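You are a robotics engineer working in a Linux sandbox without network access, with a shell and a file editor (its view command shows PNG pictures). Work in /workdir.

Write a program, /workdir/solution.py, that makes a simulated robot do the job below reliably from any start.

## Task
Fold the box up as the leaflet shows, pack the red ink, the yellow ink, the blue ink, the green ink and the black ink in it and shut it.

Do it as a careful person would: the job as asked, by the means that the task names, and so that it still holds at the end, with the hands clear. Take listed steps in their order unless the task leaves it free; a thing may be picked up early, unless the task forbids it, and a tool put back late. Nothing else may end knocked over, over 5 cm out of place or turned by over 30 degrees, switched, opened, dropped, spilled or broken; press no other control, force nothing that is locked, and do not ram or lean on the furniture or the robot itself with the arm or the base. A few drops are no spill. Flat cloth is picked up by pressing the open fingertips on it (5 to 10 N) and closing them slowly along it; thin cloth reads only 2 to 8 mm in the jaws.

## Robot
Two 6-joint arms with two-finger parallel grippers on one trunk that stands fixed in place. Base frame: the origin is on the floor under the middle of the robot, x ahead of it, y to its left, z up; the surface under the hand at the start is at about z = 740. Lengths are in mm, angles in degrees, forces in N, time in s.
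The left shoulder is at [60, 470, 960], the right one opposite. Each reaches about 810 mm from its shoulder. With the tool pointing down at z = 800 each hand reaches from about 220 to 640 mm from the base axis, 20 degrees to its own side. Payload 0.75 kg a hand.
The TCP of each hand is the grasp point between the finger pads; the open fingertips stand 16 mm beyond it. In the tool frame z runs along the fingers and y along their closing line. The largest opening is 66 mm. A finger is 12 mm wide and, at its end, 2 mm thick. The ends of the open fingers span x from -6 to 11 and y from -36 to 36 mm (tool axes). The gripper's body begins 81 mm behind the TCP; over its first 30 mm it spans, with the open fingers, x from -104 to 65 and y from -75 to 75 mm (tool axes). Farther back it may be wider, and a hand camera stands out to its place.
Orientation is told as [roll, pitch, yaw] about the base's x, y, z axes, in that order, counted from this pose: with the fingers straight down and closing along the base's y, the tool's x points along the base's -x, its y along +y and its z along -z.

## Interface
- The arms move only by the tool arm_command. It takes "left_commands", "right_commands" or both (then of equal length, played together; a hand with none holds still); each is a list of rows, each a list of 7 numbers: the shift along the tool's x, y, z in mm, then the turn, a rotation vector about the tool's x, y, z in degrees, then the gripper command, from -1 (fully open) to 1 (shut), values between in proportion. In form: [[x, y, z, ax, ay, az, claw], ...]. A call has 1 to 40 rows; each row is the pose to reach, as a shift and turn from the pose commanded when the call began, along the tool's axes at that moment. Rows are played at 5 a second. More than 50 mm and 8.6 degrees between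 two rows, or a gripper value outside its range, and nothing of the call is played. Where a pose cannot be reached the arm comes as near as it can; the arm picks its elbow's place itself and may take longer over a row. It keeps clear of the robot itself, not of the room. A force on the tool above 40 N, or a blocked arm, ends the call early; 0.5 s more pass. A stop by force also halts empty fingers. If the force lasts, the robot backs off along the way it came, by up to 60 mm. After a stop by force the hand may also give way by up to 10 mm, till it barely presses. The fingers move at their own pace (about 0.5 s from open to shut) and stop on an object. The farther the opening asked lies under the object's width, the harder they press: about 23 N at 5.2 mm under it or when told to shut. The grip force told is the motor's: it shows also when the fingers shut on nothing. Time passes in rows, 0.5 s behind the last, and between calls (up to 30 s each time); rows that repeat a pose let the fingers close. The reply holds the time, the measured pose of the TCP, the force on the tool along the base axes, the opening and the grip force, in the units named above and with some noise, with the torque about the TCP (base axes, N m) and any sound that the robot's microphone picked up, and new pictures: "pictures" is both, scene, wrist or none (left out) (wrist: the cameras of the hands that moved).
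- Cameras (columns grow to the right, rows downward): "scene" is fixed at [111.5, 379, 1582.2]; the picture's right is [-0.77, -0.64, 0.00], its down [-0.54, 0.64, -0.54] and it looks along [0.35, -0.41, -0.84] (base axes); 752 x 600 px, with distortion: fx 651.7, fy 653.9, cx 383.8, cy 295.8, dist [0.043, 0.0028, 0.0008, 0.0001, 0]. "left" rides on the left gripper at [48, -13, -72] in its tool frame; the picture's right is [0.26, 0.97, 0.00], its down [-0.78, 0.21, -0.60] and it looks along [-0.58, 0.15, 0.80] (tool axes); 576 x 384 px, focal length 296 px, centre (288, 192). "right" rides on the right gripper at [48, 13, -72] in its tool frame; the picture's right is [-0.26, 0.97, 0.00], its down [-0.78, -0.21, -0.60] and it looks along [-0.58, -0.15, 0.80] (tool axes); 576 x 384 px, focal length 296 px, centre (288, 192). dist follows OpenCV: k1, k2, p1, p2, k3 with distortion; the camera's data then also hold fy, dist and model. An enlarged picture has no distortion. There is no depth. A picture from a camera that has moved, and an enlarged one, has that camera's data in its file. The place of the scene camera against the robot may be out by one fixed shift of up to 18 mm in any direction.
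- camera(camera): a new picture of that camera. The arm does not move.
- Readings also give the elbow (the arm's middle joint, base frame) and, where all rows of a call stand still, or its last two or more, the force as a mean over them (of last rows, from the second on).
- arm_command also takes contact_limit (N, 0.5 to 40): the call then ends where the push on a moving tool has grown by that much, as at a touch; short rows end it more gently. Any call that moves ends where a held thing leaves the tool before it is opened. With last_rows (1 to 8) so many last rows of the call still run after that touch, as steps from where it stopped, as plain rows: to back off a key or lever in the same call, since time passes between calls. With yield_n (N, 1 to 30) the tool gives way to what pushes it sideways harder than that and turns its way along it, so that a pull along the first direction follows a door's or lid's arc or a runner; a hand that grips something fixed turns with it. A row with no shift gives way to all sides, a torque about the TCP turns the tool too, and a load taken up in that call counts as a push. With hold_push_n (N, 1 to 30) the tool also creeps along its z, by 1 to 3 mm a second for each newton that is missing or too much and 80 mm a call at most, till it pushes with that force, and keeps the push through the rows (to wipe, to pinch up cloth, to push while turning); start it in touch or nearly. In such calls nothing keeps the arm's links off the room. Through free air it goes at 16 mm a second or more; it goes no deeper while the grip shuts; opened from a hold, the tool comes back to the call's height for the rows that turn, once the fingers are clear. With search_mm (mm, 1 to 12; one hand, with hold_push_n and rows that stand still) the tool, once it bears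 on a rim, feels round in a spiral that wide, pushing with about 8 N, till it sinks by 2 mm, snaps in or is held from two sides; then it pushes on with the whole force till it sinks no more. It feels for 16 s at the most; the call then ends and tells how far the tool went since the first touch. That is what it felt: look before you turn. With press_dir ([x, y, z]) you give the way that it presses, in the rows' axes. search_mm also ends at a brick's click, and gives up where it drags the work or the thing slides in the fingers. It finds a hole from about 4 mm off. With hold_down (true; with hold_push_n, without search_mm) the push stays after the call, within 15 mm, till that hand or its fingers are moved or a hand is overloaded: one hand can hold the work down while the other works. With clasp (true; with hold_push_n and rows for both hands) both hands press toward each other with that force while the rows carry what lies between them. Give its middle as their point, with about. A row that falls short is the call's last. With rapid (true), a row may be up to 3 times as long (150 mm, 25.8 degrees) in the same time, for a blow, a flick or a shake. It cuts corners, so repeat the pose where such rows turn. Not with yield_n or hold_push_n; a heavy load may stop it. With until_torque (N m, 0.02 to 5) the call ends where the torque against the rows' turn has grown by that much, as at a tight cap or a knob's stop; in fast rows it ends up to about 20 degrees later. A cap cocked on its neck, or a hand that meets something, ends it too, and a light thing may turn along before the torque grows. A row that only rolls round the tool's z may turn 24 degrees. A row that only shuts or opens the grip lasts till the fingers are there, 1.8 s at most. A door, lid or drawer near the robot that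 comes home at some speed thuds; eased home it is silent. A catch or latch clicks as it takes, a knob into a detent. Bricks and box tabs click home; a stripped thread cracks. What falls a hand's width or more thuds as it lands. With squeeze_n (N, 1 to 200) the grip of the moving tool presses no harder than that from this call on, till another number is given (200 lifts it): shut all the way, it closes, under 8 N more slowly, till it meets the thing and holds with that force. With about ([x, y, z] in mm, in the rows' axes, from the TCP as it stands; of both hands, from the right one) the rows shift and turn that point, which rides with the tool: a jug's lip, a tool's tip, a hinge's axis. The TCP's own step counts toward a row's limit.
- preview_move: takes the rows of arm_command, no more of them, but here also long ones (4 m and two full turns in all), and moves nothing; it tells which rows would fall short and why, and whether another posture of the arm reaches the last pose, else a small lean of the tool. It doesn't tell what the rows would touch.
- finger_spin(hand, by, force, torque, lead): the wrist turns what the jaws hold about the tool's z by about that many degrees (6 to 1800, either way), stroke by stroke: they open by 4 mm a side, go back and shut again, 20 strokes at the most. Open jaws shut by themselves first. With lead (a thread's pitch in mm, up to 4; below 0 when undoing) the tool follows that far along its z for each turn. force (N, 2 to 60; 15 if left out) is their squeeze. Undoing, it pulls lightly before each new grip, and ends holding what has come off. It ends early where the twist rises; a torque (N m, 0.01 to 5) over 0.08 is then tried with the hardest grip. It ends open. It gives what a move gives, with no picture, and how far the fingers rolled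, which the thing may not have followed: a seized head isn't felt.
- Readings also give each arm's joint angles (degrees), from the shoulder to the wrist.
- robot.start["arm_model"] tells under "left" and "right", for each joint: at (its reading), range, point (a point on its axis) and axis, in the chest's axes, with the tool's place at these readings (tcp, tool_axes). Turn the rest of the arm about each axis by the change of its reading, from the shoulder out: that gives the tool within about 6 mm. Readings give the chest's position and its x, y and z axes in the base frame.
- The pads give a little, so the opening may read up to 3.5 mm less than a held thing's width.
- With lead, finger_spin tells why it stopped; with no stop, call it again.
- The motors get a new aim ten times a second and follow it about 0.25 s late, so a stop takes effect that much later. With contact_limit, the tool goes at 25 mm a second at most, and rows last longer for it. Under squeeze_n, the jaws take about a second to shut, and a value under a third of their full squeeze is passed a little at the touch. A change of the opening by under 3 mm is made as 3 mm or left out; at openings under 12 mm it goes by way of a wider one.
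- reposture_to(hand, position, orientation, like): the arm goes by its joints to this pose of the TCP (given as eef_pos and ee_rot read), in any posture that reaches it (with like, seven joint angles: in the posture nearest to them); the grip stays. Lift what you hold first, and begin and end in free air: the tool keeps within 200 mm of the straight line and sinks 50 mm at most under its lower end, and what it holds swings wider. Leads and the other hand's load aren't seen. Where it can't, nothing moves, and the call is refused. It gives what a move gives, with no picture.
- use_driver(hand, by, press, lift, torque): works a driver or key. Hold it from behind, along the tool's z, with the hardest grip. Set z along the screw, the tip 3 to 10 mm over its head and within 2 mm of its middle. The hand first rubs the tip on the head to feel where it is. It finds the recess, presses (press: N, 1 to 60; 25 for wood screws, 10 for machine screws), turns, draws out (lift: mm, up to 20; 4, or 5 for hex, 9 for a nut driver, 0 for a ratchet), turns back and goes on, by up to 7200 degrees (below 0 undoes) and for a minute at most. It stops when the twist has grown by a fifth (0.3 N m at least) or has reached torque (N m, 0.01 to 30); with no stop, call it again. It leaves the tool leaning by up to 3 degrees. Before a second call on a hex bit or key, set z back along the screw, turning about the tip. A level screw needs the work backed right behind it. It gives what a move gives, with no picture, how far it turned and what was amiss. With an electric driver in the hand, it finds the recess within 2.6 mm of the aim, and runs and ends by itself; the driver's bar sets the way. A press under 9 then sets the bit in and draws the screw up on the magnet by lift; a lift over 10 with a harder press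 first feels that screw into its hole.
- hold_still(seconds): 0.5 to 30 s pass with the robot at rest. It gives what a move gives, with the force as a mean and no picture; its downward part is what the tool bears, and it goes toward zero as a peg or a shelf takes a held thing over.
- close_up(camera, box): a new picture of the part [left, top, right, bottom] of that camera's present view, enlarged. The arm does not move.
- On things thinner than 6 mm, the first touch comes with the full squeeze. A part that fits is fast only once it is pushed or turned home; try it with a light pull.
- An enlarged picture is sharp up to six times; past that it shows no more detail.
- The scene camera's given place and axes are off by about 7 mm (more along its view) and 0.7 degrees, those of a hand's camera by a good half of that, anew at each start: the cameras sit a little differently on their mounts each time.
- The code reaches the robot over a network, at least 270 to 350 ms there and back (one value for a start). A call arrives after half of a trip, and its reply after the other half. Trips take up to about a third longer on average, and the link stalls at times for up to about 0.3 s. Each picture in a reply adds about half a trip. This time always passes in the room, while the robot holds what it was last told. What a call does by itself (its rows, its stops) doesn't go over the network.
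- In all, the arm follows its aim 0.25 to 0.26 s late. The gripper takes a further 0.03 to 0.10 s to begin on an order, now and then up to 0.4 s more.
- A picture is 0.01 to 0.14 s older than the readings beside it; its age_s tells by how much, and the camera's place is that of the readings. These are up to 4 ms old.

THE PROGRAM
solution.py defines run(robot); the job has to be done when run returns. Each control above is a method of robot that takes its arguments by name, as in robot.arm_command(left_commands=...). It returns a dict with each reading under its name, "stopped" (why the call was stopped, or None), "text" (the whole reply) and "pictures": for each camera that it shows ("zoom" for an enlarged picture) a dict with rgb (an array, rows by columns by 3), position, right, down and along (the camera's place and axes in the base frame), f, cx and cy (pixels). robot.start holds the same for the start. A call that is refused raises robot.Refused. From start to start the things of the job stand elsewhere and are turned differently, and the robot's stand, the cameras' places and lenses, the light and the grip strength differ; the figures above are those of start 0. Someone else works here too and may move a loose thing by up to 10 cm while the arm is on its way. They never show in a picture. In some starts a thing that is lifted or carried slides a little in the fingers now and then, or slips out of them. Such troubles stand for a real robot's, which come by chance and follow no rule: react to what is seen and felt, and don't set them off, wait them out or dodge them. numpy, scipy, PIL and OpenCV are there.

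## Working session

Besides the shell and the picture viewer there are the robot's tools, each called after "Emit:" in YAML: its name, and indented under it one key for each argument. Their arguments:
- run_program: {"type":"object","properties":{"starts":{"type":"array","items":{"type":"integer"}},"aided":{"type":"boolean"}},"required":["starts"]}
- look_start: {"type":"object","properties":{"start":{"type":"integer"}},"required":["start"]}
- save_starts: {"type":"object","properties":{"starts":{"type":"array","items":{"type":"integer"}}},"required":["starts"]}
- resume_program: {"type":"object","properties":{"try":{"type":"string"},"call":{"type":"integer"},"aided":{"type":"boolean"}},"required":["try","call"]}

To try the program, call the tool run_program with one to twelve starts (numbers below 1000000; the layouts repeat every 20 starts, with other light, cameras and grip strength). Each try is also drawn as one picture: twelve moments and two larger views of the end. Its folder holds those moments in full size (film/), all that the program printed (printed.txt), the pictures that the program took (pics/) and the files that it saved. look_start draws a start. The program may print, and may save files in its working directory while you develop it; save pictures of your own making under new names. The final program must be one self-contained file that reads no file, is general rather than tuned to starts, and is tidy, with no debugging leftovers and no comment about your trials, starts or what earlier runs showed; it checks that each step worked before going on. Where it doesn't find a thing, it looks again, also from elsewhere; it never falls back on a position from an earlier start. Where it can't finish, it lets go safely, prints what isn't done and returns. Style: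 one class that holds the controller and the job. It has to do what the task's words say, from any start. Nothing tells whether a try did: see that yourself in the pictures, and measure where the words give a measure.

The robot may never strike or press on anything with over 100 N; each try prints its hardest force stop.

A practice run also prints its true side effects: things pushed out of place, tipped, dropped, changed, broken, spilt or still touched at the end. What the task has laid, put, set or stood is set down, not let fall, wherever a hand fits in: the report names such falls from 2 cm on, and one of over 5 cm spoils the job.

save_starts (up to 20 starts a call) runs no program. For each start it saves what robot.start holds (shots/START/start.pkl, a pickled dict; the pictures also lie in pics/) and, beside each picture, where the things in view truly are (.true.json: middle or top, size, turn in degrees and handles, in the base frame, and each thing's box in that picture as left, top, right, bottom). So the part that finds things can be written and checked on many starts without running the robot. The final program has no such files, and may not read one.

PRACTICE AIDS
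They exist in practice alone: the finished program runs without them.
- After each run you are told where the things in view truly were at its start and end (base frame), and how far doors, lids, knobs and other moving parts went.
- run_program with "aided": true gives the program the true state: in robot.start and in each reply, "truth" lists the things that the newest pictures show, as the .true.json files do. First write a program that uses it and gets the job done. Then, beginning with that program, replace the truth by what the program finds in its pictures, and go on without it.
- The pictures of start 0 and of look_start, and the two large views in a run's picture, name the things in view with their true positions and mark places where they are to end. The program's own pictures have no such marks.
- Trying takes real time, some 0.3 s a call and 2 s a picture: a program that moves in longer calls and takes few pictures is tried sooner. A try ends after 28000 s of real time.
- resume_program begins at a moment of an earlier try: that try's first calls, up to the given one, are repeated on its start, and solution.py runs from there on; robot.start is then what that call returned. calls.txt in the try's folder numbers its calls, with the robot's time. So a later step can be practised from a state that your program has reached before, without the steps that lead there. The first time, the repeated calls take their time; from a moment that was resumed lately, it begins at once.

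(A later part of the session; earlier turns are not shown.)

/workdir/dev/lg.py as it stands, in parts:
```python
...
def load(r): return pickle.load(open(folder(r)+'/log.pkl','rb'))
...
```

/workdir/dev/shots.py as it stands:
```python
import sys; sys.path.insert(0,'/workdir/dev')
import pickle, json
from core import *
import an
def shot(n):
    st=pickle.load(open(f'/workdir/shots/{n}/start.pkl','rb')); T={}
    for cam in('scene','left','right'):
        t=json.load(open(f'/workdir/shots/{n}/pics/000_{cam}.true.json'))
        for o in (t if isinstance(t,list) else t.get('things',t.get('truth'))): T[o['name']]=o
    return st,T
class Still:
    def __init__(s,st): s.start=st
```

View /workdir/v.png

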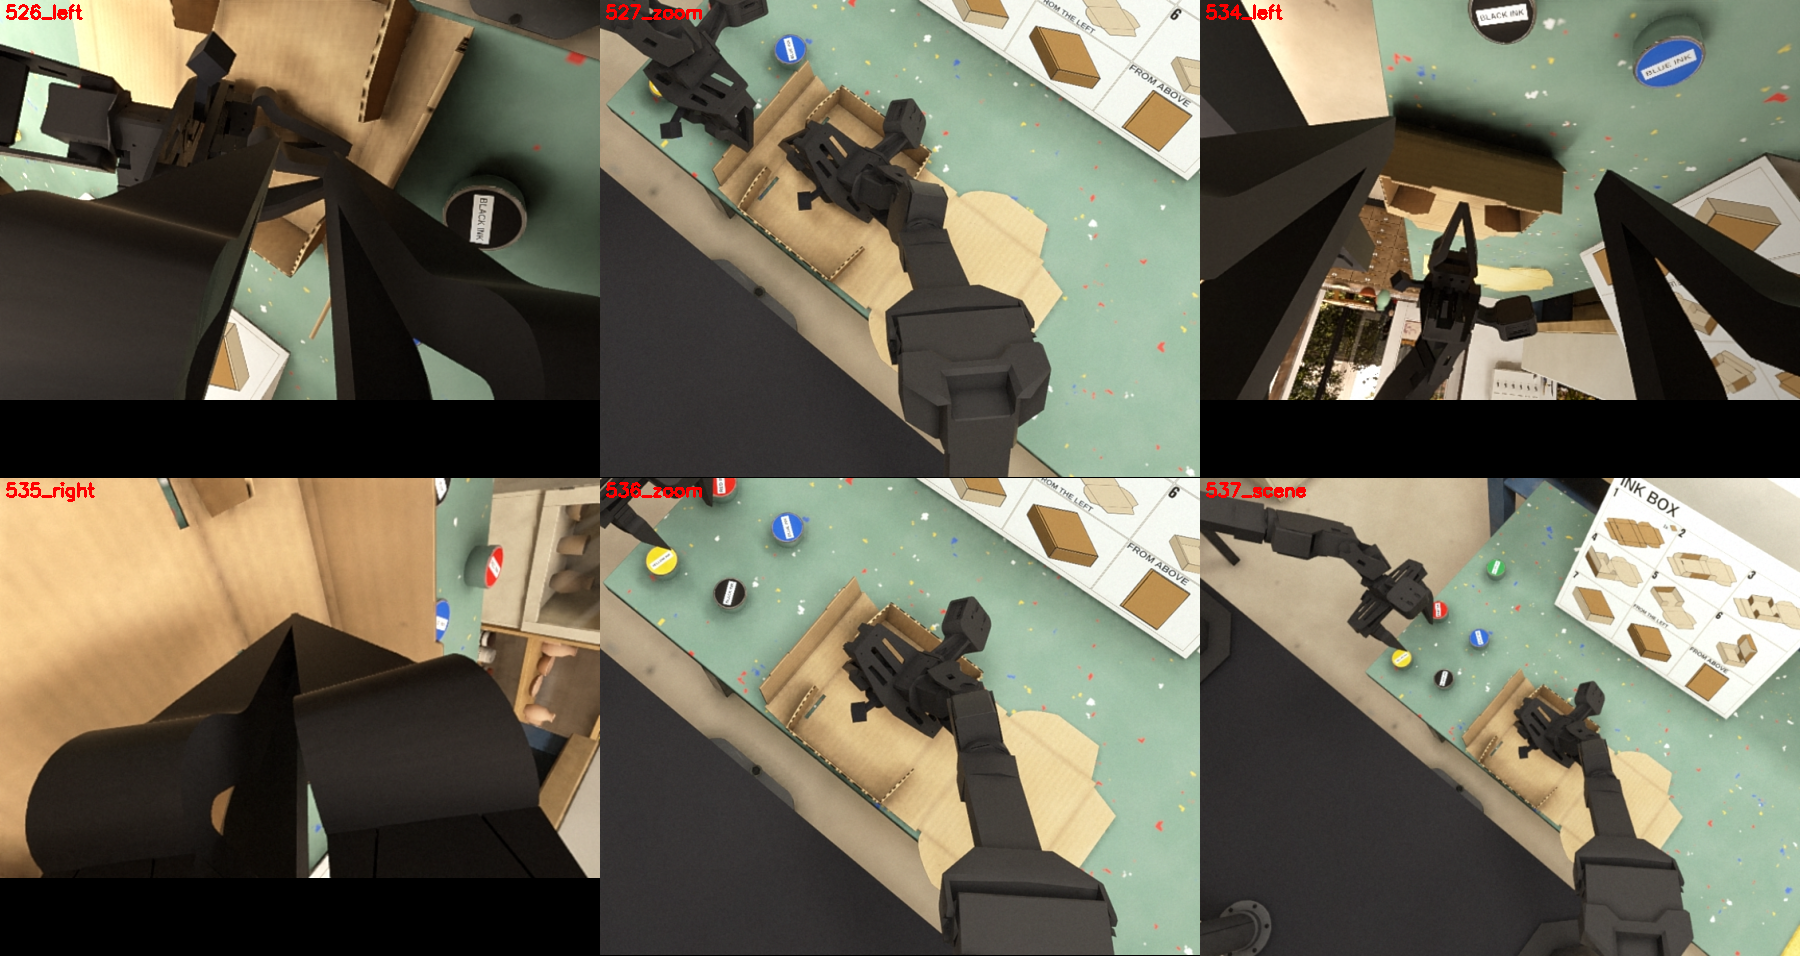

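```bash
cd /workdir/dev; cat > t2.py <<'E'
from lg import *
for r,a,b in (('55_54',469,470),('55_54',484,494),('55_47',562,567)):
    print(r)
    for e in load(r)[0]:
        if a<=e['n']<=b:
            T={x['name']:x for x in e.get('truth') or []}
            if 'box' in T: print(e['n'],e['call'][:4],T['box']['centre'],T['box']['tilt'],T['box']['yaw'],{k[4:]:round(v['now']) for k,v in T.items() if 'now' in v and 'wing' not in k}.values(),e['extra'])
print([k for k,v in T.items() if 'now' in v and 'wing' not in k]); print(T['box'])
E
python t2.py | cut -c1-260; for s in 41 43; do /workdir/pr 55_$s | sed -n '/crease the front/,$p' | head -14; done
```

```text
55_54
469 arm_ [343.0, -101.0, 741.0] 0 -179.0 dict_values([43, 1, 1, 84, 83, 81, 83, 83, 83]) []
470 arm_ [343.0, -101.0, 741.0] 0 -179.0 dict_values([43, 1, 84, 83, 1, 81, 83, 83, 83]) []
55_54
484 arm_ [342.0, -99.0, 742.0] 0 -179.0 dict_values([48, 34, 2, 84, 84, 81, 82, 83, 83]) []
485 arm_ [342.0, -99.0, 743.0] 1 -179.0 dict_values([48, 34, 2, 84, 84, 81, 82, 83, 83]) []
486 arm_ [343.0, -99.0, 848.0] 6 -179.0 dict_values([48, 34, 2, 84, 84, 81, 82, 83, 83]) []
487 arm_ [342.0, -180.0, 862.0] 4 -179.0 dict_values([48, 34, 84, 83, 1, 81, 82, 83, 83]) []
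488 arm_ [343.0, -181.0, 817.0] 5 -179.0 dict_values([48, 34, 84, 83, 1, 81, 82, 83, 83]) []
489 hold [343.0, -182.0, 815.0] 4 -180.0 dict_values([48, 34, 84, 83, 1, 81, 82, 83, 83]) []
490 came [343.0, -179.0, 742.0] 0 -180.0 dict_values([1, 33, 45, 84, 83, 81, 82, 83, 83]) ['taken']
491 came [343.0, -179.0, 742.0] 0 -180.0 dict_values([1, 33, 45, 84, 83, 81, 82, 83, 83]) ['taken']
492 clos [343.0, -179.0, 742.0] 0 -180.0 dict_values([1, 33, 45, 84, 83, 81, 82, 83, 83]) []
493 came [343.0, -179.0, 742.0] 0 -180.0 dict_values([1, 33, 45, 84, 83, 81, 82, 83, 83]) ['taken']
494 arm_ [343.0, -179.0, 742.0] 0 -180.0 dict_values([1, 33, 45, 84, 83, 81, 82, 83, 83]) []
55_47
562 arm_ [338.0, -100.0, 742.0] 0 -179.0 dict_values([44, 33, 6, 84, 84, 81, 81, 84, 83]) []
563 arm_ [339.0, -101.0, 742.0] 0 -179.0 dict_values([44, 33, 6, 84, 84, 81, 81, 84, 83]) []
564 arm_ [339.0, -102.0, 834.0] 5 -180.0 dict_values([44, 33, 6, 84, 84, 81, 81, 84, 83]) []
565 arm_ [339.0, -82.0, 742.0] 0 -180.0 dict_values([84, 5, 83, 0, 81, 33, 81, 84, 83]) ['heard: thud']
566 arm_ [339.0, -82.0, 742.0] 0 -180.0 dict_values([84, 83, 0, 81, 81, 5, 84, 83, 33]) []
567 hold [339.0, -82.0, 742.0] 0 -180.0 dict_values([84, 83, 0, 81, 81, 5, 84, 83, 33]) []
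['box left back ear', 'box right back ear', 'box back wall', 'box left side', 'box right side', 'box inner wall', 'box left front ear', 'box right front ear', 'box wall top']
{'name': 'box', 'centre': [339.0, -82.0, 742.0], 'size': [183.0, 143.0, 3.0], 'yaw': -180.0, 'tilt': 0, 'foot_top_z': [740.0, 743.0]}
== 441 t855 crease the front wall's top
   452 see q0.83 (342 -100 179)  e(0 0 1)  | fw=39
   460 see q0.87 (342 -99 179)  e(0 1 1)  | 
   462 bent [ 50 -86  60] F [  4 -11   6] fw=60 wt=54 iw=18 d(-0 -1 -1) op16/0
   467 see q0.89 (342 -99 179) wt:33 e(-0 0 1)  | fw=43 wt=32 iw=7
== 467 t908 roll the front wall in till it clicks
   476 see q0.85 (348 -127 180)  e(-0 -0 2)  | fw=40
Trying to roll the front wall in till it clicks: the box has moved
== 476 t922 find the box again
   494 see q0.84 (347 -127 179) fw:40 wt:33 iw:4 ns:78 nfe:83 nbe:81 fs:82 ffe:85 fbe:81 e(0 -0 1)  | 
   496 inks yellow[301 221]e5 green[318 147]e4
== 496 t956 roll the front wall in till it clicks
END t956 496
== 426 t835 crease the front wall's top
   438 VISION q0.79 (341 -99 181)  e(-0 -1 -0) fw+13 wt-18 | fw=35
   446 VISION q0.90 (341 -98 181)  e(1 -1 -0) fw+14 wt-18 | 
   448 bent [ 48 -89  59] F [  5 -13   6] fw=63 wt=52 iw=16 d(-1 -0 0) op16/0
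   453 VISION q0.93 (342 -97 181) wt:17 e(-0 -1 -0) wt-13 | fw=39 wt=30 iw=7
== 453 t891 roll the front wall in till it clicks
   463 see q0.54 (344 -177 180)  e(1 -1 -1) wt-10 | fw=36
Trying to roll the front wall in till it clicks: the box is not seen well enough
== 463 t905 find the box again
   482 see q0.83 (344 -177 180) fw:38 wt:21 iw:12 ns:80 nfe:82 nbe:81 fs:82 ffe:84 fbe:83 e(1 -1 -1) wt-8 iw+6 | 
   484 inks red[368  74]e3 yellow[384 174]e3 green[486  57]e2 black[606 141]e4
== 484 t942 roll the front wall in till it clicks
END t942 484
```

```bash
cd /workdir/dev; for s in 41 43 45 47 49 52 54 57; do echo "#### $s"; /workdir/pr 55_$s | sed -n '/raise the front/,/crease the front/p' | grep -v ' down \| in \[' | cut -c1-110; done
```

```text
#### 41
== 360 t701 raise the front wall
   370 see q0.93 (360 -206 182)  e(-1 0 1)  | 
   379 see q0.96 (360 -206 181)  e(-1 -1 0)  | 
   392 see q0.90 (348 -189 180)  e(-0 -0 1)  | 
   399 see q0.91 (349 -189 180)  e(-1 1 1)  | 
   vary 6
   408 see q0.94 (349 -189 180)  e(-1 0 1)  | 
   411 pried [79  6 59] F [11  5  0]  d(2 -0 -1) 
   413 popped [109   1   4] F [-2 -1  3]  d(2 -0 -1) 
   414 under [100   2   1] F [20  8  7]  d(2 -0 -1) 
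   415 top [ 1  4 90] F [16  9  1] wt=8 d(1 -0 -1) 
   421 see q0.96 (349 -190 180) fw:5 e(-1 1 1) fw+5 | iw=4
== 421 t813 raise the front wall
   vary 6
   428 see q0.94 (349 -190 180)  e(-0 1 1)  | 
   431 pried [76  6 62] F [13  7  0]  d(0 -1 -1) 
   433 popped [108   2   3] F [-2 -1  3]  d(0 -1 -1) 
   434 under [96  2  3] F [17  9  4]  d(0 -1 -1) 
   435 top [ 2  0 89] F [17  8  2] fw=76 wt=20 iw=13 d(0 -1 -1) 
   441 see q0.89 (349 -189 180) fw:52 e(-1 1 1) fw+9 wt-11 | fw=43 wt=11 iw=7
== 441 t855 crease the front wall's top
#### 43
== 345 t677 raise the front wall
   354 see q0.95 (361 -204 181)  e(1 -1 -1)  | 
   363 see q0.96 (361 -206 181)  e(0 -0 -1)  | 
   377 see q0.91 (348 -188 180)  e(1 -1 -1)  | 
   384 see q0.95 (348 -188 180)  e(0 -0 -1)  | 
   vary 6
   393 see q0.97 (348 -188 180)  e(0 -1 -1)  | 
   396 pried [78  2 65] F [15  9  0]  d(-0 1 1) 
   398 popped [110  -2   2] F [-2 -2  4]  d(-0 1 1) 
   399 under [102  -1   1] F [24 11  7]  d(-0 1 1) 
   400 top [ 4  4 87] F [16 10 -1] wt=16 d(-1 2 1) 
   406 VISION q0.97 (349 -189 180) fw:11 e(1 0 -1) fw+9 wt-16 | iw=4
== 406 t792 raise the front wall
   vary 6
   413 VISION q0.97 (348 -190 180)  e(2 1 -1) wt-16 | 
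   416 pried [77  3 64] F [14  8  0] fw=3 d(-2 -1 1) 
   418 popped [108  -1   2] F [-3 -1  2]  d(-2 -1 1) 
   419 under [94  2  3] F [14  8  2]  d(-2 -1 1) 
   420 top [ 1  1 88] F [17  9  1] fw=69 wt=35 iw=13 d(-2 -1 1) 
   426 VISION q0.90 (348 -188 180) fw:52 e(0 -1 -1) fw+13 wt-19 | fw=38 wt=19 iw=6
== 426 t835 crease the front wall's top
#### 45
== 303 t582 raise the front wall
   312 see q0.92 (361 -203 181)  e(0 -0 0)  | 
   321 see q0.94 (361 -203 181)  e(0 -1 0)  | 
   335 see q0.85 (348 -188 181)  e(1 -1 -0)  | 
   342 see q0.89 (348 -188 180)  e(0 -1 -1)  | 
   vary 8
   351 see q0.85 (348 -188 180)  e(1 -1 -1)  | 
   354 pried [78  4 63] F [14  7  0]  d(-1 1 1) 
   356 popped [110  -2   0] F [3 2 3]  d(-1 1 1) 
   357 under [102  -1   0] F [22 10  5]  d(-1 1 1) 
   358 top [ 4  5 87] F [14  8  0] wt=8 d(-2 2 1) 
   364 see q0.89 (349 -188 180) fw:5 e(1 -0 -1)  | iw=4
== 364 t690 raise the front wall
   vary 8
   371 see q0.87 (349 -188 180)  e(1 -1 -1)  | 
   374 pried [78  5 59] F [13  8  0]  d(-1 1 1) 
   376 popped [110  -1   2] F [-3 -1  3]  d(-1 1 1) 
   377 under [96  1  1] F [15  7  3]  d(-1 1 1) 
   378 top [ 3  2 87] F [18  9  1] nfe=86 fw=76 wt=21 iw=12 d(-1 1 1) 
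   384 see q0.86 (349 -187 180) fw:52 e(1 -1 -1) fw+9 wt-11 | nfe=83 fw=43 wt=11 iw=7
== 384 t731 crease the front wall's top
#### 47
== 453 t826 raise the front wall
   462 see q0.86 (357 -204 180)  e(1 0 0)  | 
   471 see q0.89 (356 -204 180)  e(1 0 0)  | 
   485 see q0.85 (348 -189 180)  e(0 0 0)  | 
   492 see q0.88 (349 -189 180)  e(-0 1 0)  | 
   vary 6
   501 see q0.88 (348 -188 180)  e(-0 0 0)  | 
   504 pried [76  4 66] F [13  7  1]  d(0 -0 -0) 
   506 popped [109   1   2] F [-2  0  4]  d(0 -0 -0) 
   507 under [101   1   2] F [23 10  7]  d(0 -0 -0) 
   508 top [ 2  3 88] F [13  8  1] wt=7 d(0 -0 -0) 
   514 see q0.91 (348 -188 180) fw:3 e(0 1 0)  | 
== 514 t936 raise the front wall
   vary 6
   521 see q0.88 (348 -188 180)  e(0 1 0)  | 
   524 pried [78  4 62] F [11  5  0]  d(-0 -1 -0) 
   526 popped [108   1   2] F [-3 -1  3]  d(-0 -1 -0) 
   527 under [96  1  2] F [15  7  2]  d(-0 -1 -0) 
   528 top [ 3  2 88] F [16  7  0] fw=77 wt=18 iw=10 d(-0 -1 -0) 
   534 see q0.83 (348 -188 180) fw:51 e(1 1 0) fw+7 | fw=44 wt=10 iw=5
== 534 t978 crease the front wall's top
#### 49
== 412 t748 raise the front wall
   422 see q0.90 (360 -203 181)  e(1 1 0)  | 
   431 see q0.90 (360 -203 181)  e(0 1 -0)  | 
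   445 see q0.84 (346 -186 180)  e(-0 1 0)  | 
   452 see q0.87 (346 -186 180)  e(-1 0 0)  | 
   vary 8
   461 see q0.86 (345 -186 180)  e(0 -0 0)  | 
   464 pried [76  6 61] F [13  8  0] fw=3 d(-0 0 -0) 
   466 popped [109   0   1] F [-3 -1  3]  d(-0 0 -0) 
   467 under [100   1   0] F [23 10  6]  d(-0 0 -0) 
   468 top [ 4  3 88] F [17 10  2] wt=8 fw=84 iw=6 ffe=88 d(-1 1 -1) 
   474 see q0.86 (346 -187 179) fw:49 e(1 -0 0)  | nfe=88 wt=2 fw=47 iw=1 ffe=84
== 474 t858 crease the front wall's top
#### 52
== 338 t661 raise the front wall
   348 see q0.96 (360 -204 181)  e(-0 1 0)  | 
   357 see q0.95 (360 -204 181)  e(-0 1 0)  | 
   371 see q0.96 (346 -187 180)  e(-0 1 0)  | 
   378 see q0.95 (347 -187 180)  e(-1 1 0)  | 
   vary 10
   387 see q0.94 (346 -186 180)  e(-0 1 0)  | 
   390 pried [76  7 61] F [14  7  0]  d(0 -1 -0) 
   392 popped [109   0   3] F [-4 -2  4]  d(0 -1 -0) 
   393 under [100   2   1] F [15  6  7]  d(0 -1 -0) 
   394 top [ 2  4 88] F [17  9  0] wt=8 d(-1 -1 -0) 
   400 see q0.96 (346 -186 180) fw:6 e(1 1 0) fw+6 | iw=4
== 400 t774 raise the front wall
   vary 10
   407 see q0.96 (346 -187 180)  e(0 1 0)  | 
   410 pried [76  6 60] F [14  8  1]  d(-0 -1 -0) 
   412 popped [108   0   4] F [-4 -2  3]  d(-0 -1 -0) 
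   413 under [95  2  2] F [15  8  3]  d(-0 -1 -0) 
   414 top [ 2  2 88] F [18  9  1] fw=76 wt=20 iw=12 ffe=87 d(-0 -1 -0) 
   420 see q0.89 (346 -186 180) fw:52 e(0 1 0) fw+9 wt-11 | fw=43 wt=11 iw=7 ffe=84
== 420 t816 crease the front wall's top
#### 54
== 395 t743 raise the front wall
   404 see q0.95 (366 -202 181)  e(0 -1 -0)  | 
   413 see q0.95 (366 -202 181)  e(0 -1 -0)  | 
   427 see q0.90 (348 -188 180)  e(0 -1 0)  | 
   434 see q0.93 (349 -189 180)  e(-0 -1 0)  | 
   vary 6
   443 see q0.94 (348 -188 180)  e(0 -0 0)  | 
   446 pried [77  4 67] F [14  8  0]  d(-0 0 -0) 
   448 popped [109   1   2] F [-2 -1  4]  d(-0 0 -0) 
   449 under [101   3   1] F [23 12  7]  d(-0 0 -0) 
   450 top [ 4  2 87] F [17  9  0] fw=85 wt=6 iw=5 ffe=88 d(-1 1 -0) 
   456 see q0.88 (348 -188 180) fw:49 e(1 -1 -0)  | fw=48 wt=1 iw=1 ffe=85
== 456 t856 crease the front wall's top
#### 57
== 391 t735 raise the front wall
   400 see q0.88 (362 -203 180)  e(-0 -0 -1)  | 
   409 see q0.92 (361 -203 180)  e(0 -0 -1)  | 
   423 see q0.88 (348 -189 180)  e(0 -0 0)  | 
   430 see q0.91 (349 -189 180)  e(-1 -0 0)  | 
   vary 6
   439 see q0.89 (349 -189 180)  e(-2 -1 0)  | 
   442 pried [80  4 60] F [10  5  0]  d(2 1 -0) 
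   444 popped [111  -2   1] F [2 1 3]  d(2 1 -0) 
   445 under [102  -1   1] F [16  7  5]  d(2 1 -0) 
   446 top [ 0  1 90] F [13  8  1]  d(1 2 -0) 
   452 see q0.92 (349 -190 180) fw:2 e(-0 -1 -0)  | 
== 452 t848 raise the front wall
   vary 6
   459 see q0.90 (349 -189 180)  e(-1 -1 -0)  | 
   462 pried [78  2 64] F [13  8  1]  d(1 1 0) 
   464 popped [110  -1   1] F [-2 -1  7]  d(1 1 0) 
   465 under [102  -1   1] F [21 10  6]  d(1 1 0) 
   466 top [ 3  3 90] F [14  9  0] wt=17 d(1 2 -1) 
   472 VISION q0.91 (349 -191 179) fw:14 e(-1 -0 0) fw+12 wt-17 | iw=4
== 472 t891 raise the front wall
   vary 6
   479 VISION q0.90 (348 -191 179)  e(1 0 0) fw+13 wt-17 | 
   481 under [93  4  3] F [7 4 2]  d(-1 -0 -0) 
   482 top [ 2  7 90] F [14 10  0] fw=19 d(-1 -0 -0) 
   488 VISION q0.84 (349 -190 179) fw:33 e(-0 -1 0) fw+13 wt-17 | 
== 488 t922 raise the front wall
   vary 6
   495 VISION q0.82 (348 -189 179)  e(1 -1 0) fw+14 wt-18 | 
   497 under [94  4  4] F [12  7  2]  d(-1 1 -0) 
   498 top [ 3  1 89] F [16  8  2] fw=68 iw=13 wt=34 d(-1 0 -0) 
   504 VISION q0.85 (348 -189 179) fw:52 e(-0 -0 0) fw+14 wt-19 | fw=37 iw=7 wt=19
== 504 t953 crease the front wall's top
```

```bash
cd /workdir/dev; cat parts/40*
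```

```text
    # ---------------------------------------------------------------- finding the box in any state of folding

    def visible_edges(self, view, box, angles):
        """The box's edge points that a camera sees: place, way out across the edge, panel, and whether card lies behind."""
        poses = box @ np.array(list(panel_poses(angles).values()))
        use = np.array([True] + [abs(angles.get(name, 0.0)) > 30 for name in CREASES])[EDGE_CREASES]
        panel, eye = EDGE_PANELS[use], view["pose"][:3, 3]
        points = np.einsum("nij,nj->ni", poses[panel, :3, :3], EDGE_POINTS[use]) + poses[panel, :3, 3]
        normals, faces = np.einsum("nij,nj->ni", poses[panel, :3, :3], EDGE_NORMALS[use]), poses[panel, :3, 2]
        distance = np.linalg.norm(points - eye, axis=1, keepdims=True)
        out = np.cross(np.cross(faces, normals), (points - eye) / distance)
        slant = np.linalg.norm(out, axis=1, keepdims=True)
        out *= np.where((out * normals).sum(1, keepdims=True) < 0, -1, 1) / np.maximum(slant, 1e-6)
        points += faces * np.sign((out * faces).sum(1, keepdims=True)) * CARD / 2
        origins = np.einsum("pji,pj->pi", poses[:, :3, :3], eye - poses[:, :3, 3])[:, None]
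        rays = ((points + out - eye) / distance) @ poses[:, :3, :3]
        lengths = (CARD / 2 - origins[..., 2]) / np.where(np.abs(rays[..., 2]) < 1e-6, 1e-6, rays[..., 2])
        cells = np.clip(origins[..., :2] + lengths[..., None] * rays[..., :2] + MAP_CENTRE + 0.5, 0, 2 * MAP_CENTRE - 1).astype(int)
        hit = (PANEL_MAP[cells[..., 1], cells[..., 0]] == np.arange(len(poses))[:, None]) & (lengths > 0)
        nearest = np.where(hit, lengths, np.inf).min(0)
        keep = (nearest > distance[:, 0] - 4.0) & (slant[:, 0] > 0.3) & self.in_picture(view, *self.project(view, points))
        return points[keep], out[keep], panel[keep], np.isfinite(nearest[keep])

    def edge_profiles(self, view, edges, reach):
        """How much the picture looks like each edge at offsets of up to `reach` mm across it; NaN where the robot hides it."""
        points, out, _, inner = edges
        pixels = self.project(view, points)[0]
        steps = np.arange(-reach - 2.0, reach + 2.1, 0.5)
        probes = pixels[:, None] + (self.project(view, points + out)[0] - pixels)[:, None] * steps[:, None]
        card, light, hidden, table = np.moveaxis(self.lookup(view["clues"], probes), -1, 0)
        rim = (card[:, :-8] + card[:, 2:-6] - card[:, 6:-2] - card[:, 8:]) / 2
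        fold = np.abs(light[:, 2:-6] - light[:, 6:-2]) / 0.3
        likeness = np.where(inner[:, None], np.maximum(rim, 0.8 * np.tanh(fold)), rim) - 0.5 * table[:, :-8]
        return steps[4:-4], np.where((hidden[:, :-8] + hidden[:, 8:] > 0.5) & (table[:, :-8] < 0.5), np.nan, likeness)

    def support(self, views, box, angles, slack=2.0):
        """For each edge point in sight, its panel and how well the pictures show it (-0.5 to 1)."""
        panels, values = [], []
        for view in views:
            edges = self.visible_edges(view, box, angles)
            likeness = self.edge_profiles(view, edges, slack)[1].max(1)
            panels.append(edges[2][~np.isnan(likeness)])
            values.append(likeness[~np.isnan(likeness)])
        return np.concatenate(panels), np.concatenate(values)

    def search_pose(self, views, box, angles, span, swivel, step):
        """The place within `span` mm and `swivel` degrees at which the box's silhouette fits best."""
        shifts, turns = np.arange(-span, span + 0.1, step), np.arange(-swivel, swivel + 0.1, step / 3.0)
        grid = np.stack(np.meshgrid(shifts, shifts, 0.0), -1).reshape(-1, 3)
        scores = -0.01 * np.linalg.norm(grid, axis=1) - 0.03 * np.abs(turns)[:, None]
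        for view in views:
            points, out, _, inner = self.visible_edges(view, box, angles)
            for way, sign in ((-0.8 * step, 1), (0.8 * step, -1)):
                probes = (points + way * out)[~inner][::max(2, int(step / 2))]
                for row, angle in enumerate(turns if len(probes) else ()):
                    clues = self.lookup(view["clues"], self.project(view, apply(hinge(box[:3, 3], 2, angle), probes) + grid[:, None])[0])
                    scores[row] += sign * (clues[..., 0] - clues[..., 3]).sum(1)
        row, column = np.unravel_index(scores.argmax(), scores.shape)
        return shift(*grid[column]) @ hinge(box[:3, 3], 2, turns[row]) @ box

    def search_angle(self, views, box, angles, name, low, high):
        """The angle of one crease at which the pictures show the box best."""
        options = np.arange(low, high, 2.0 if name in ("back wall", "lid", "front wall") else 4.0)
        scores = [(self.support(views, box, {**angles, name: a}, 2.5)[1] - 0.3).sum() - 0.03 * abs(a - angles.get(name, 0.0)) for a in options]
        return options[np.argmax(scores)]

    def refine(self, views, box, angles, reaches):
        """Fits the box's place and its creases to the edges nearby; each camera may be a little off."""
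        start, first = box, np.array([angles.get(name, 0.0) for name in CREASES])
        spread = np.r_[8.0, 8.0, 3.0, np.where((first == 0) | [name in self.set_creases for name in CREASES], 0.05, 6.0), np.repeat([view.get("doubt", 1.5) for view in views], 3)]
        x = np.zeros(len(spread))
        for reach in reaches:
            poses = panel_poses(angles)
            axes = np.array([(box @ poses[name])[:3, :3] @ np.cross([*PANELS[name][2], 0], UP) for name in CREASES])
            pivots = np.array([apply(box @ poses[name], [*PANELS[name][1], CARD / 2]) for name in CREASES])
            rows, errors, weights = [], [], []
            for number, view in enumerate(views):
                columns = slice(3 + len(CREASES) + 3 * number, 6 + len(CREASES) + 3 * number)
                view = dict(view, pose=shift(*x[columns]) @ view["pose"])
                points, out, panel, inner = edges = self.visible_edges(view, box, angles)
                steps, likeness = self.edge_profiles(view, edges, reach)
                likeness = np.nan_to_num(likeness) * np.exp(-0.5 * (steps / reach) ** 2)
                peak = np.maximum(likeness - 0.8 * likeness.max(1, keepdims=True), 0) * (np.abs(steps - steps[likeness.argmax(1)][:, None]) < 2)
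                row = np.zeros((len(points), len(x)))
                row[:, :2], row[:, columns] = out[:, :2], -out
                row[:, 2] = np.radians(np.cross(points - box[:3, 3], out)[:, 2])
                row[:, 3:3 + len(CREASES)] = np.radians((np.cross(points[:, None] - pivots, out[:, None]) * axes).sum(2)) * HANGS_ON[panel]
                rows.append(row)
                errors.append(peak @ steps / np.maximum(peak.sum(1), 1e-6))
                weights.append(np.clip(likeness.max(1) - 0.25, 0, 1) * np.where(inner, 0.15, 0.4))
            rows, errors, weights, change = np.vstack(rows), np.concatenate(errors), np.concatenate(weights), np.zeros(len(x))
            for _ in range(4):
                weighted = rows.T * (weights / (1 + ((errors - rows @ change) / (0.3 * reach + 0.3)) ** 2))
                change = np.linalg.solve(weighted @ rows + np.diag(spread**-2.0), weighted @ errors - x / spread**2)
            x += change
            box = shift(x[0], x[1]) @ hinge(start[:3, 3], 2, x[2]) @ start
            angles = {name: a + d for name, a, d in zip(CREASES, first, x[3:]) if a != 0}
        return box, angles

    def fit_box(self, views, box, angles, creases):
        """The box's place and angles, searching the given creases over their ranges; and the share of edges that agree."""
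        box = self.search_pose(views, box, angles, 12.0, 5.0, 3.0)
        for name, (low, high) in creases.items():
            angles = {**angles, name: self.search_angle(views, box, angles, name, low, high)}
        box, angles = self.refine(views, box, angles, (6, 5, 4, 3, 3, 2, 2))
        values = self.support(views, box, angles)[1]
        return box, angles, (values > 0.35).sum() / max(len(values), 100)

    def find_box(self, *names):
        """Looks at the box with all free cameras, and searches the angles of the named creases anew. Tells how far it had moved."""
        self.wait(0.5)
        corners = np.vstack([apply(panel, np.c_[PANELS[name][3], 0 * PANELS[name][3][:, 0]]) for name, panel in panel_poses(self.angles).items()])
        views = [self.hand_view(h) for h in HANDS if self.holding[h] is None and np.linalg.norm(self.target(h)[:3, 3] - self.box[:3, 3]) < 400]
        views.append(self.scene_view(apply(self.box, block(corners.min(0) - 20, corners.max(0) + 30, 500))))
        creases = {name: RANGES.get(name, (0, 120)) for name in names}
        box, angles, share = self.fit_box(views, self.box, self.angles, creases)
        if share < 0.75:
            loose = {name: RANGES.get(name, (0, 120)) for name in CREASES if name in angles and name not in self.set_creases}
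            options = [(box, angles, share), self.fit_box(views, box, angles, {**loose, **creases})]
            if options[1][2] < 0.75:
                start = self.search_pose(views + [self.scene_view()], self.box, self.angles, 126, 45, 9)
                options.append(self.fit_box(views, start, self.angles, creases))
            box, angles, share = max(options, key=lambda option: (self.support(views, *option[:2])[1] - 0.3).sum())
        self.log_box(box, angles, share, names)
        if share < 0.55:
            raise GiveUp("the box is not seen well enough")
        way, self.angles = inverse(self.box) @ box, angles
        self.place_box(box)
        return np.linalg.norm(way[:2, 3]) + 2.5 * abs(yaw_of(way))

    def place_box(self, box):
        """Notes a new pose of the box, and of the pots in it."""
        self.inks.update({colour: apply(box @ inverse(self.box), self.inks[colour]) for colour in self.packed})
        self.box = box

    def check_box(self):
        """Looks at the box just before a hand goes to it."""
        if self.find_box() > 25.0:
            raise GiveUp("the box has moved")
```

```bash
cd /workdir/dev; /workdir/pr 53_37 | sed -n '/shut the lid/,$p' | cut -c1-120 | head -60; /workdir/cmp 53 'shut the lid' 'off|tuck 79|see.*flap:|VISION.*flap:' 110 | head -70
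```

```text
== 755 t1432 shut the lid
   764 see q0.90 (367 -76 180)  e(-1 -4 0)  | 
   767 up [-2 82 99] F [6 5 4] bw=90 lid=6 d(1 4 -0) op60/0
   768 ajar [-1 53 51] F [5 4 6] fbe=90 lid=62 d(1 0 -0) op64/1
   772 VISION q0.85 (368 -76 180)  e(-2 -0 0) nbe-12 | nbe=90
   773 at flap [ -2 -73  95] F [ 5 -6  4]  d(2 0 -0) op50/0
   774 bent [ -2 -53  75] F [ 4 -9  4] lid=65 flap=120 d(2 0 -0) op50/0
   775 tuck 70 [ -2 -53  69] F [ 1 -3  2] lid=69 d(2 0 -0) op50/0
   776 tuck 79 [ -2 -57  55] F [-2 -1  3] lid=77 d(2 0 -0) op50/0
   777 off [  -2 -105   86] F [-6  6 -7] flap=96 d(2 -1 -0) op50/0
   781 VISION q0.89 (368 -75 180) flap:29 e(-1 0 0) flap-67 nbe-11 | 
   786 VISION q0.87 (368 -75 180) lid:65 flap:11 e(-2 -0 0) flap-64 nbe-11 | bw=87 lid=64 flap=75
   787 at flap [  0 -77 107] F [ 5 -6  3]  d(2 0 -0) op50/0
   788 bent [ -1 -51  78] F [ 5 -8  4] bw=84 lid=68 flap=110 d(2 0 -0) op50/0
   789 tuck 70 [ -3 -52  70] F [-1  0  3] lid=73 flap=114 d(2 0 -0) op50/0
   790 tuck 79 [ -2 -56  56] F [-2 -1  3] lid=80 d(2 0 -0) op50/0
   791 off [  -1 -104   87] F [-6  6 -6] flap=92 d(1 -1 -0) op50/0
   795 VISION q0.88 (369 -74 180) flap:31 e(-2 -0 0) flap-61 nbe-11 | 
   800 VISION q0.83 (368 -74 180) lid:77 flap:72 e(-1 -1 0) flap-21 nbe-11 | 
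   805 lifted [ -1 -58 110] F [ 0 -1 -5]  d(1 1 -0) 
   813 VISION q0.85 (369 -74 180) lid:82 flap:116 e(-1 -0 0) flap+24 nbe-11 | 
   814 at flap [ -2 -77  55] F [ 5 -5  4]  d(1 0 -0) op50/0
   815 bent [  1 -55  59] F [ 5 -7  4] lid=64 flap=75 d(1 2 -0) op50/0
   816 tuck 70 [  0 -56  53] F [  5 -10   1] lid=66 d(1 1 1) op50/0
   817 tuck 79 [  0 -55  53] F [-4  4  1] bw=88 lid=63 flap=79 d(-1 -2 1) op50/0
   818 off [   0 -100   87] F [-6  7 -6] lid=79 flap=49 d(-2 -6 1) op50/0
   823 VISION q0.75 (372 -68 181) flap:28 e(-2 -0 -0) fW-24 flap-21 nW+16 | 
   828 VISION q0.80 (372 -68 181) lid:67 flap:56 e(-1 -0 -0) fW-23 flap+6 nW+17 | lid=66
Trying to shut the lid: the flap does not go in
== 828 t1547 find the box again
   846 see q0.87 (371 -64 180) bw:49 lid:50 flap:54 nbe:86 nW:87 fbe:84 fW:88 e(-1 -0 -1)  | fbe=86 bw=51 lid=48 flap=54
   848 inks red[327 -89]e2 yellow[411 -90]e2 blue[328 -37]e2 green[414 -35]e2 black[370 -63]e2
== 848 t1584 shut the lid
   857 see q0.86 (372 -61 180)  e(-2 -3 -1)  | 
   860 up [-3 67 53] F [6 4 5] fbe=89 bw=86 lid=54 nbe=89 d(2 2 1) op36/0
   861 ajar [-1 52 50] F [6 5 5] lid=70 d(2 2 1) op64/0
   865 see q0.86 (372 -63 180)  e(-3 -0 -1)  | 
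   866 at flap [ -3 -78  94] F [ 6 -6  4]  d(3 0 1) op50/0
   867 bent [ -4 -54  65] F [ 5 -8  3] lid=74 flap=112 d(3 0 1) op50/0
   868 tuck 70 [ -4 -54  65] F [ 5 -9  3]  d(3 0 1) op50/0
   869 tuck 79 [ -4 -57  55] F [-1  0  2] lid=80 d(3 0 1) op50/0
   870 off [  -4 -105   87] F [-5  6 -7] flap=92 d(2 0 1) op50/0
   874 VISION q0.87 (373 -63 181) flap:31 e(-2 -1 -0) flap-62 | 
   879 VISION q0.82 (372 -62 181) lid:77 flap:76 e(-1 -1 -0) lid-5 flap-16 | 
   884 lifted [ -2 -58 110] F [ 0 -1 -6]  d(1 1 0) 
   892 VISION q0.85 (373 -62 181) lid:82 flap:36 e(-2 -1 -0) flap-56 | 
   893 at flap [ -1 -87  62] F [ 4 -6  4]  d(2 1 0) op50/0
   894 bent [  0 -54  59] F [ 5 -7  4] bw=83 lid=65 flap=64 d(2 2 0) op50/0
   895 tuck 70 [  0 -55  53] F [  7 -12   2]  d(1 1 0) op50/0
   896 tuck 79 [  0 -55  53] F [-2 -2  1]  d(-3 -3 0) op50/1
   897 off [  2 -99  88] F [-6  6 -7] bw=86 lid=79 flap=44 d(-3 -6 0) op50/0
   901 see q0.82 (377 -56 181) flap:38 e(-2 -0 0) flap-8 | 
   906 VISION q0.86 (378 -56 181) lid:67 flap:15 e(-2 -0 -1) flap-31 | lid=67
   907 at flap [ -2 -76 107] F [ 5 -6  4] flap=50 d(2 1 1) op50/0
   908 bent [ -2 -51  78] F [ 5 -9  3] bw=83 flap=108 d(2 1 1) op50/0
   909 tuck 70 [ -3 -52  69] F [-1 -1  3] lid=72 flap=113 d(2 1 1) op50/0
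   910 tuck 79 [ -2 -56  56] F [ 0 -1  3] lid=79 d(2 1 1) op50/0
   911 off [  -3 -105   87] F [-6  6 -7] bw=86 flap=92 d(2 1 1) op50/0
   915 VISION q0.87 (378 -55 181) flap:38 e(-2 0 -1) flap-55 | 
   920 VISION q0.85 (377 -55 181) lid:77 flap:78 e(-1 -0 -1) flap-15 | 
21: 601 tuck 79 [  0 -57  56] F [-1 -1  3] lid=78 flap=116 d(0 0 -1) op50/0
21: 602 off [   1 -104   87] F [-6  8 -7] flap=93 d(0 -1 -1) op50/0
21: 606 VISION q0.93 (357 -80 180) flap:107 e(-1 -1 1) flap+13 | 
24: 602 tuck 79 [  1 -56  55] F [ 0 -1  3] bw=87 lid=79 flap=113 d(-1 0 -0) op50/0
24: 603 off [   1 -104   85] F [-6  7 -6] flap=92 d(-2 -1 -0) op50/0
24: 607 VISION q0.94 (368 -78 180) flap:111 e(1 -1 0) nbe-10 flap+18 | 
30: 626 tuck 79 [  1 -55  56] F [-1  0  3] lid=80 flap=115 d(-0 -1 -0) op50/0
30: 627 off [   1 -102   86] F [-6  6 -8] flap=92 d(-0 -1 -0) op50/0
30: 631 see q0.93 (367 -78 181) flap:98 e(-0 -0 1) flap+5 | 
33: 641 tuck 79 [ -3 -57  56] F [-1  0  3] bw=88 lid=79 d(2 1 0) op50/0
33: 642 off [  -3 -103   87] F [-5  7 -6] flap=93 d(2 -0 0) op50/0
33: 646 VISION q0.79 (358 -72 184) flap:113 e(-2 -3 -1) bw+5 flap+20 | 
35: 683 tuck 79 [  0 -56  56] F [-1  0  3] bw=86 lid=80 flap=114 d(-0 -0 0) op50/0
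35: 684 off [   1 -104   88] F [-6  6 -6] flap=92 d(-0 -0 -1) op50/0
35: 688 see q0.92 (367 -76 181) flap:91 e(-1 -0 -0)  | 
36: 682 tuck 79 [  2 -55  55] F [-2  0  3] lid=80 flap=116 d(-2 -1 -1) op50/0
36: 683 off [   3 -103   88] F [-7  7 -5] flap=93 d(-2 -1 -1) op50/0
36: 687 see q0.87 (367 -77 180) flap:87 e(1 -0 1) flap-6 | 
37: 776 tuck 79 [ -2 -57  55] F [-2 -1  3] lid=77 d(2 0 -0) op50/0
37: 777 off [  -2 -105   86] F [-6  6 -7] flap=96 d(2 -1 -0) op50/0
37: 781 VISION q0.89 (368 -75 180) flap:29 e(-1 0 0) flap-67 nbe-11 | 
37: 786 VISION q0.87 (368 -75 180) lid:65 flap:11 e(-2 -0 0) flap-64 nbe-11 | bw=87 lid=64 flap=75
37: 790 tuck 79 [ -2 -56  56] F [-2 -1  3] lid=80 d(2 0 -0) op50/0
37: 791 off [  -1 -104   87] F [-6  6 -6] flap=92 d(1 -1 -0) op50/0
37: 795 VISION q0.88 (369 -74 180) flap:31 e(-2 -0 0) flap-61 nbe-11 | 
37: 800 VISION q0.83 (368 -74 180) lid:77 flap:72 e(-1 -1 0) flap-21 nbe-11 | 
37: 813 VISION q0.85 (369 -74 180) lid:82 flap:116 e(-1 -0 0) flap+24 nbe-11 | 
37: 817 tuck 79 [  0 -55  53] F [-4  4  1] bw=88 lid=63 flap=79 d(-1 -2 1) op50/0
37: 818 off [   0 -100   87] F [-6  7 -6] lid=79 flap=49 d(-2 -6 1) op50/0
37: 823 VISION q0.75 (372 -68 181) flap:28 e(-2 -0 -0) fW-24 flap-21 nW+16 | 
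37: 828 VISION q0.80 (372 -68 181) lid:67 flap:56 e(-1 -0 -0) fW-23 flap+6 nW+17 | lid=66
37: 869 tuck 79 [ -4 -57  55] F [-1  0  2] lid=80 d(3 0 1) op50/0
37: 870 off [  -4 -105   87] F [-5  6 -7] flap=92 d(2 0 1) op50/0
37: 874 VISION q0.87 (373 -63 181) flap:31 e(-2 -1 -0) flap-62 | 
37: 879 VISION q0.82 (372 -62 181) lid:77 flap:76 e(-1 -1 -0) lid-5 flap-16 | 
37: 892 VISION q0.85 (373 -62 181) lid:82 flap:36 e(-2 -1 -0) flap-56 | 
37: 896 tuck 79 [  0 -55  53] F [-2 -2  1]  d(-3 -3 0) op50/1
37: 897 off [  2 -99  88] F [-6  6 -7] bw=86 lid=79 flap=44 d(-3 -6 0) op50/0
37: 901 see q0.82 (377 -56 181) flap:38 e(-2 -0 0) flap-8 | 
37: 906 VISION q0.86 (378 -56 181) lid:67 flap:15 e(-2 -0 -1) flap-31 | lid=67
37: 910 tuck 79 [ -2 -56  56] F [ 0 -1  3] lid=79 d(2 1 1) op50/0
37: 911 off [  -3 -105   87] F [-6  6 -7] bw=86 flap=92 d(2 1 1) op50/0
37: 915 VISION q0.87 (378 -55 181) flap:38 e(-2 0 -1) flap-55 | 
37: 920 VISION q0.85 (377 -55 181) lid:77 flap:78 e(-1 -0 -1) flap-15 | 
37: 969 VISION q0.83 (377 -56 182) lid:73 flap:36 e(-2 -1 -0) fW-12 flap-25 nW+18 nbe-11 | lid=74 flap=61
37: 973 tuck 79 [ -3 -58  56] F [-1 -1  2] lid=80 d(2 1 0) op50/0
37: 974 off [  -2 -104   87] F [-5  6 -6] flap=92 d(1 0 0) op50/0
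37: 978 VISION q0.86 (379 -56 182) flap:35 e(-2 -0 -0) fW-13 flap-57 nW+18 nbe-12 | 
37: 983 VISION q0.81 (378 -55 182) lid:77 flap:72 e(-1 0 -0) flap-21 nW+16 nbe-12 | 
37: 996 VISION q0.82 (379 -57 181) lid:79 flap:95 e(-3 -1 -1) nW+18 nbe-11 | 
37: 1000 tuck 79 [ -1 -53  53] F [-3  1  1] lid=68 d(-2 -4 1) op50/0
37: 1001 off [  1 -99  88] F [-6  6 -5] bw=86 lid=79 flap=44 d(-3 -6 1) op50/0
37: 1005 VISION q0.81 (383 -50 182) flap:36 e(-2 -0 -0) flap-9 nW+18 nbe-12 | 
37: 1010 VISION q0.83 (383 -50 182) lid:67 flap:24 e(-2 -0 -0) fW-10 flap-21 nW+19 nbe-12 | lid=67
37: 1014 tuck 79 [ -2 -58  55] F [ 0 -3  4] lid=79 d(2 1 0) op50/0
37: 1015 off [  -2 -105   87] F [-5  5 -7] flap=92 d(2 1 0) op50/0
37: 1019 VISION q0.85 (384 -51 182) flap:40 e(-2 0 -0) fW-11 flap-53 nW+19 nbe-12 | 
37: 1024 VISION q0.82 (383 -50 182) lid:77 flap:73 e(-1 -0 -0) flap-20 nW+17 nbe-12 | 
37: 1073 VISION q0.80 (384 -52 182) lid:81 flap:46 e(-2 -0 -0) fbe-14 fW-13 flap-46 nW+19 nbe-11 | 
37: 1077 tuck 79 [ -2 -57  55] F [-2  0  3] lid=80 d(2 1 0) op50/0
37: 1078 off [  -3 -107   88] F [-6  6 -6] flap=92 d(2 1 0) op50/0
37: 1082 VISION q0.84 (384 -53 182) flap:40 e(-2 -1 0) fbe-14 fW-13 flap-52 nW+19 nbe-11 | 
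37: 1087 VISION q0.83 (384 -52 182) lid:77 flap:75 e(-1 -0 -0) fW-10 flap-17 nW+19 nbe-11 | 
37: 1100 VISION q0.82 (385 -55 182) lid:80 flap:91 e(-2 -0 0) fW-11 nW+19 nbe-11 | 
37: 1104 tuck 79 [  0 -53  53] F [-3  2  1] lid=68 d(-1 -3 -0) op50/0
37: 1105 off [   0 -100   86] F [-6  6 -6] bw=86 lid=78 flap=43 d(-1 -5 1) op50/0
37: 1109 VISION q0.79 (387 -49 183) flap:36 e(-2 -1 -0) fW-12 flap-7 nW+19 nbe-11 | 
37: 1114 VISION q0.84 (387 -49 183) lid:67 flap:14 e(-2 0 -0) fW-12 flap-30 nW+20 nbe-11 | lid=66
37: 1118 tuck 79 [ -3 -58  56] F [-1 -1  3] lid=79 d(2 2 0) op50/0
37: 1119 off [  -3 -106   88] F [-6  6 -7] flap=92 d(2 1 0) op50/0
```

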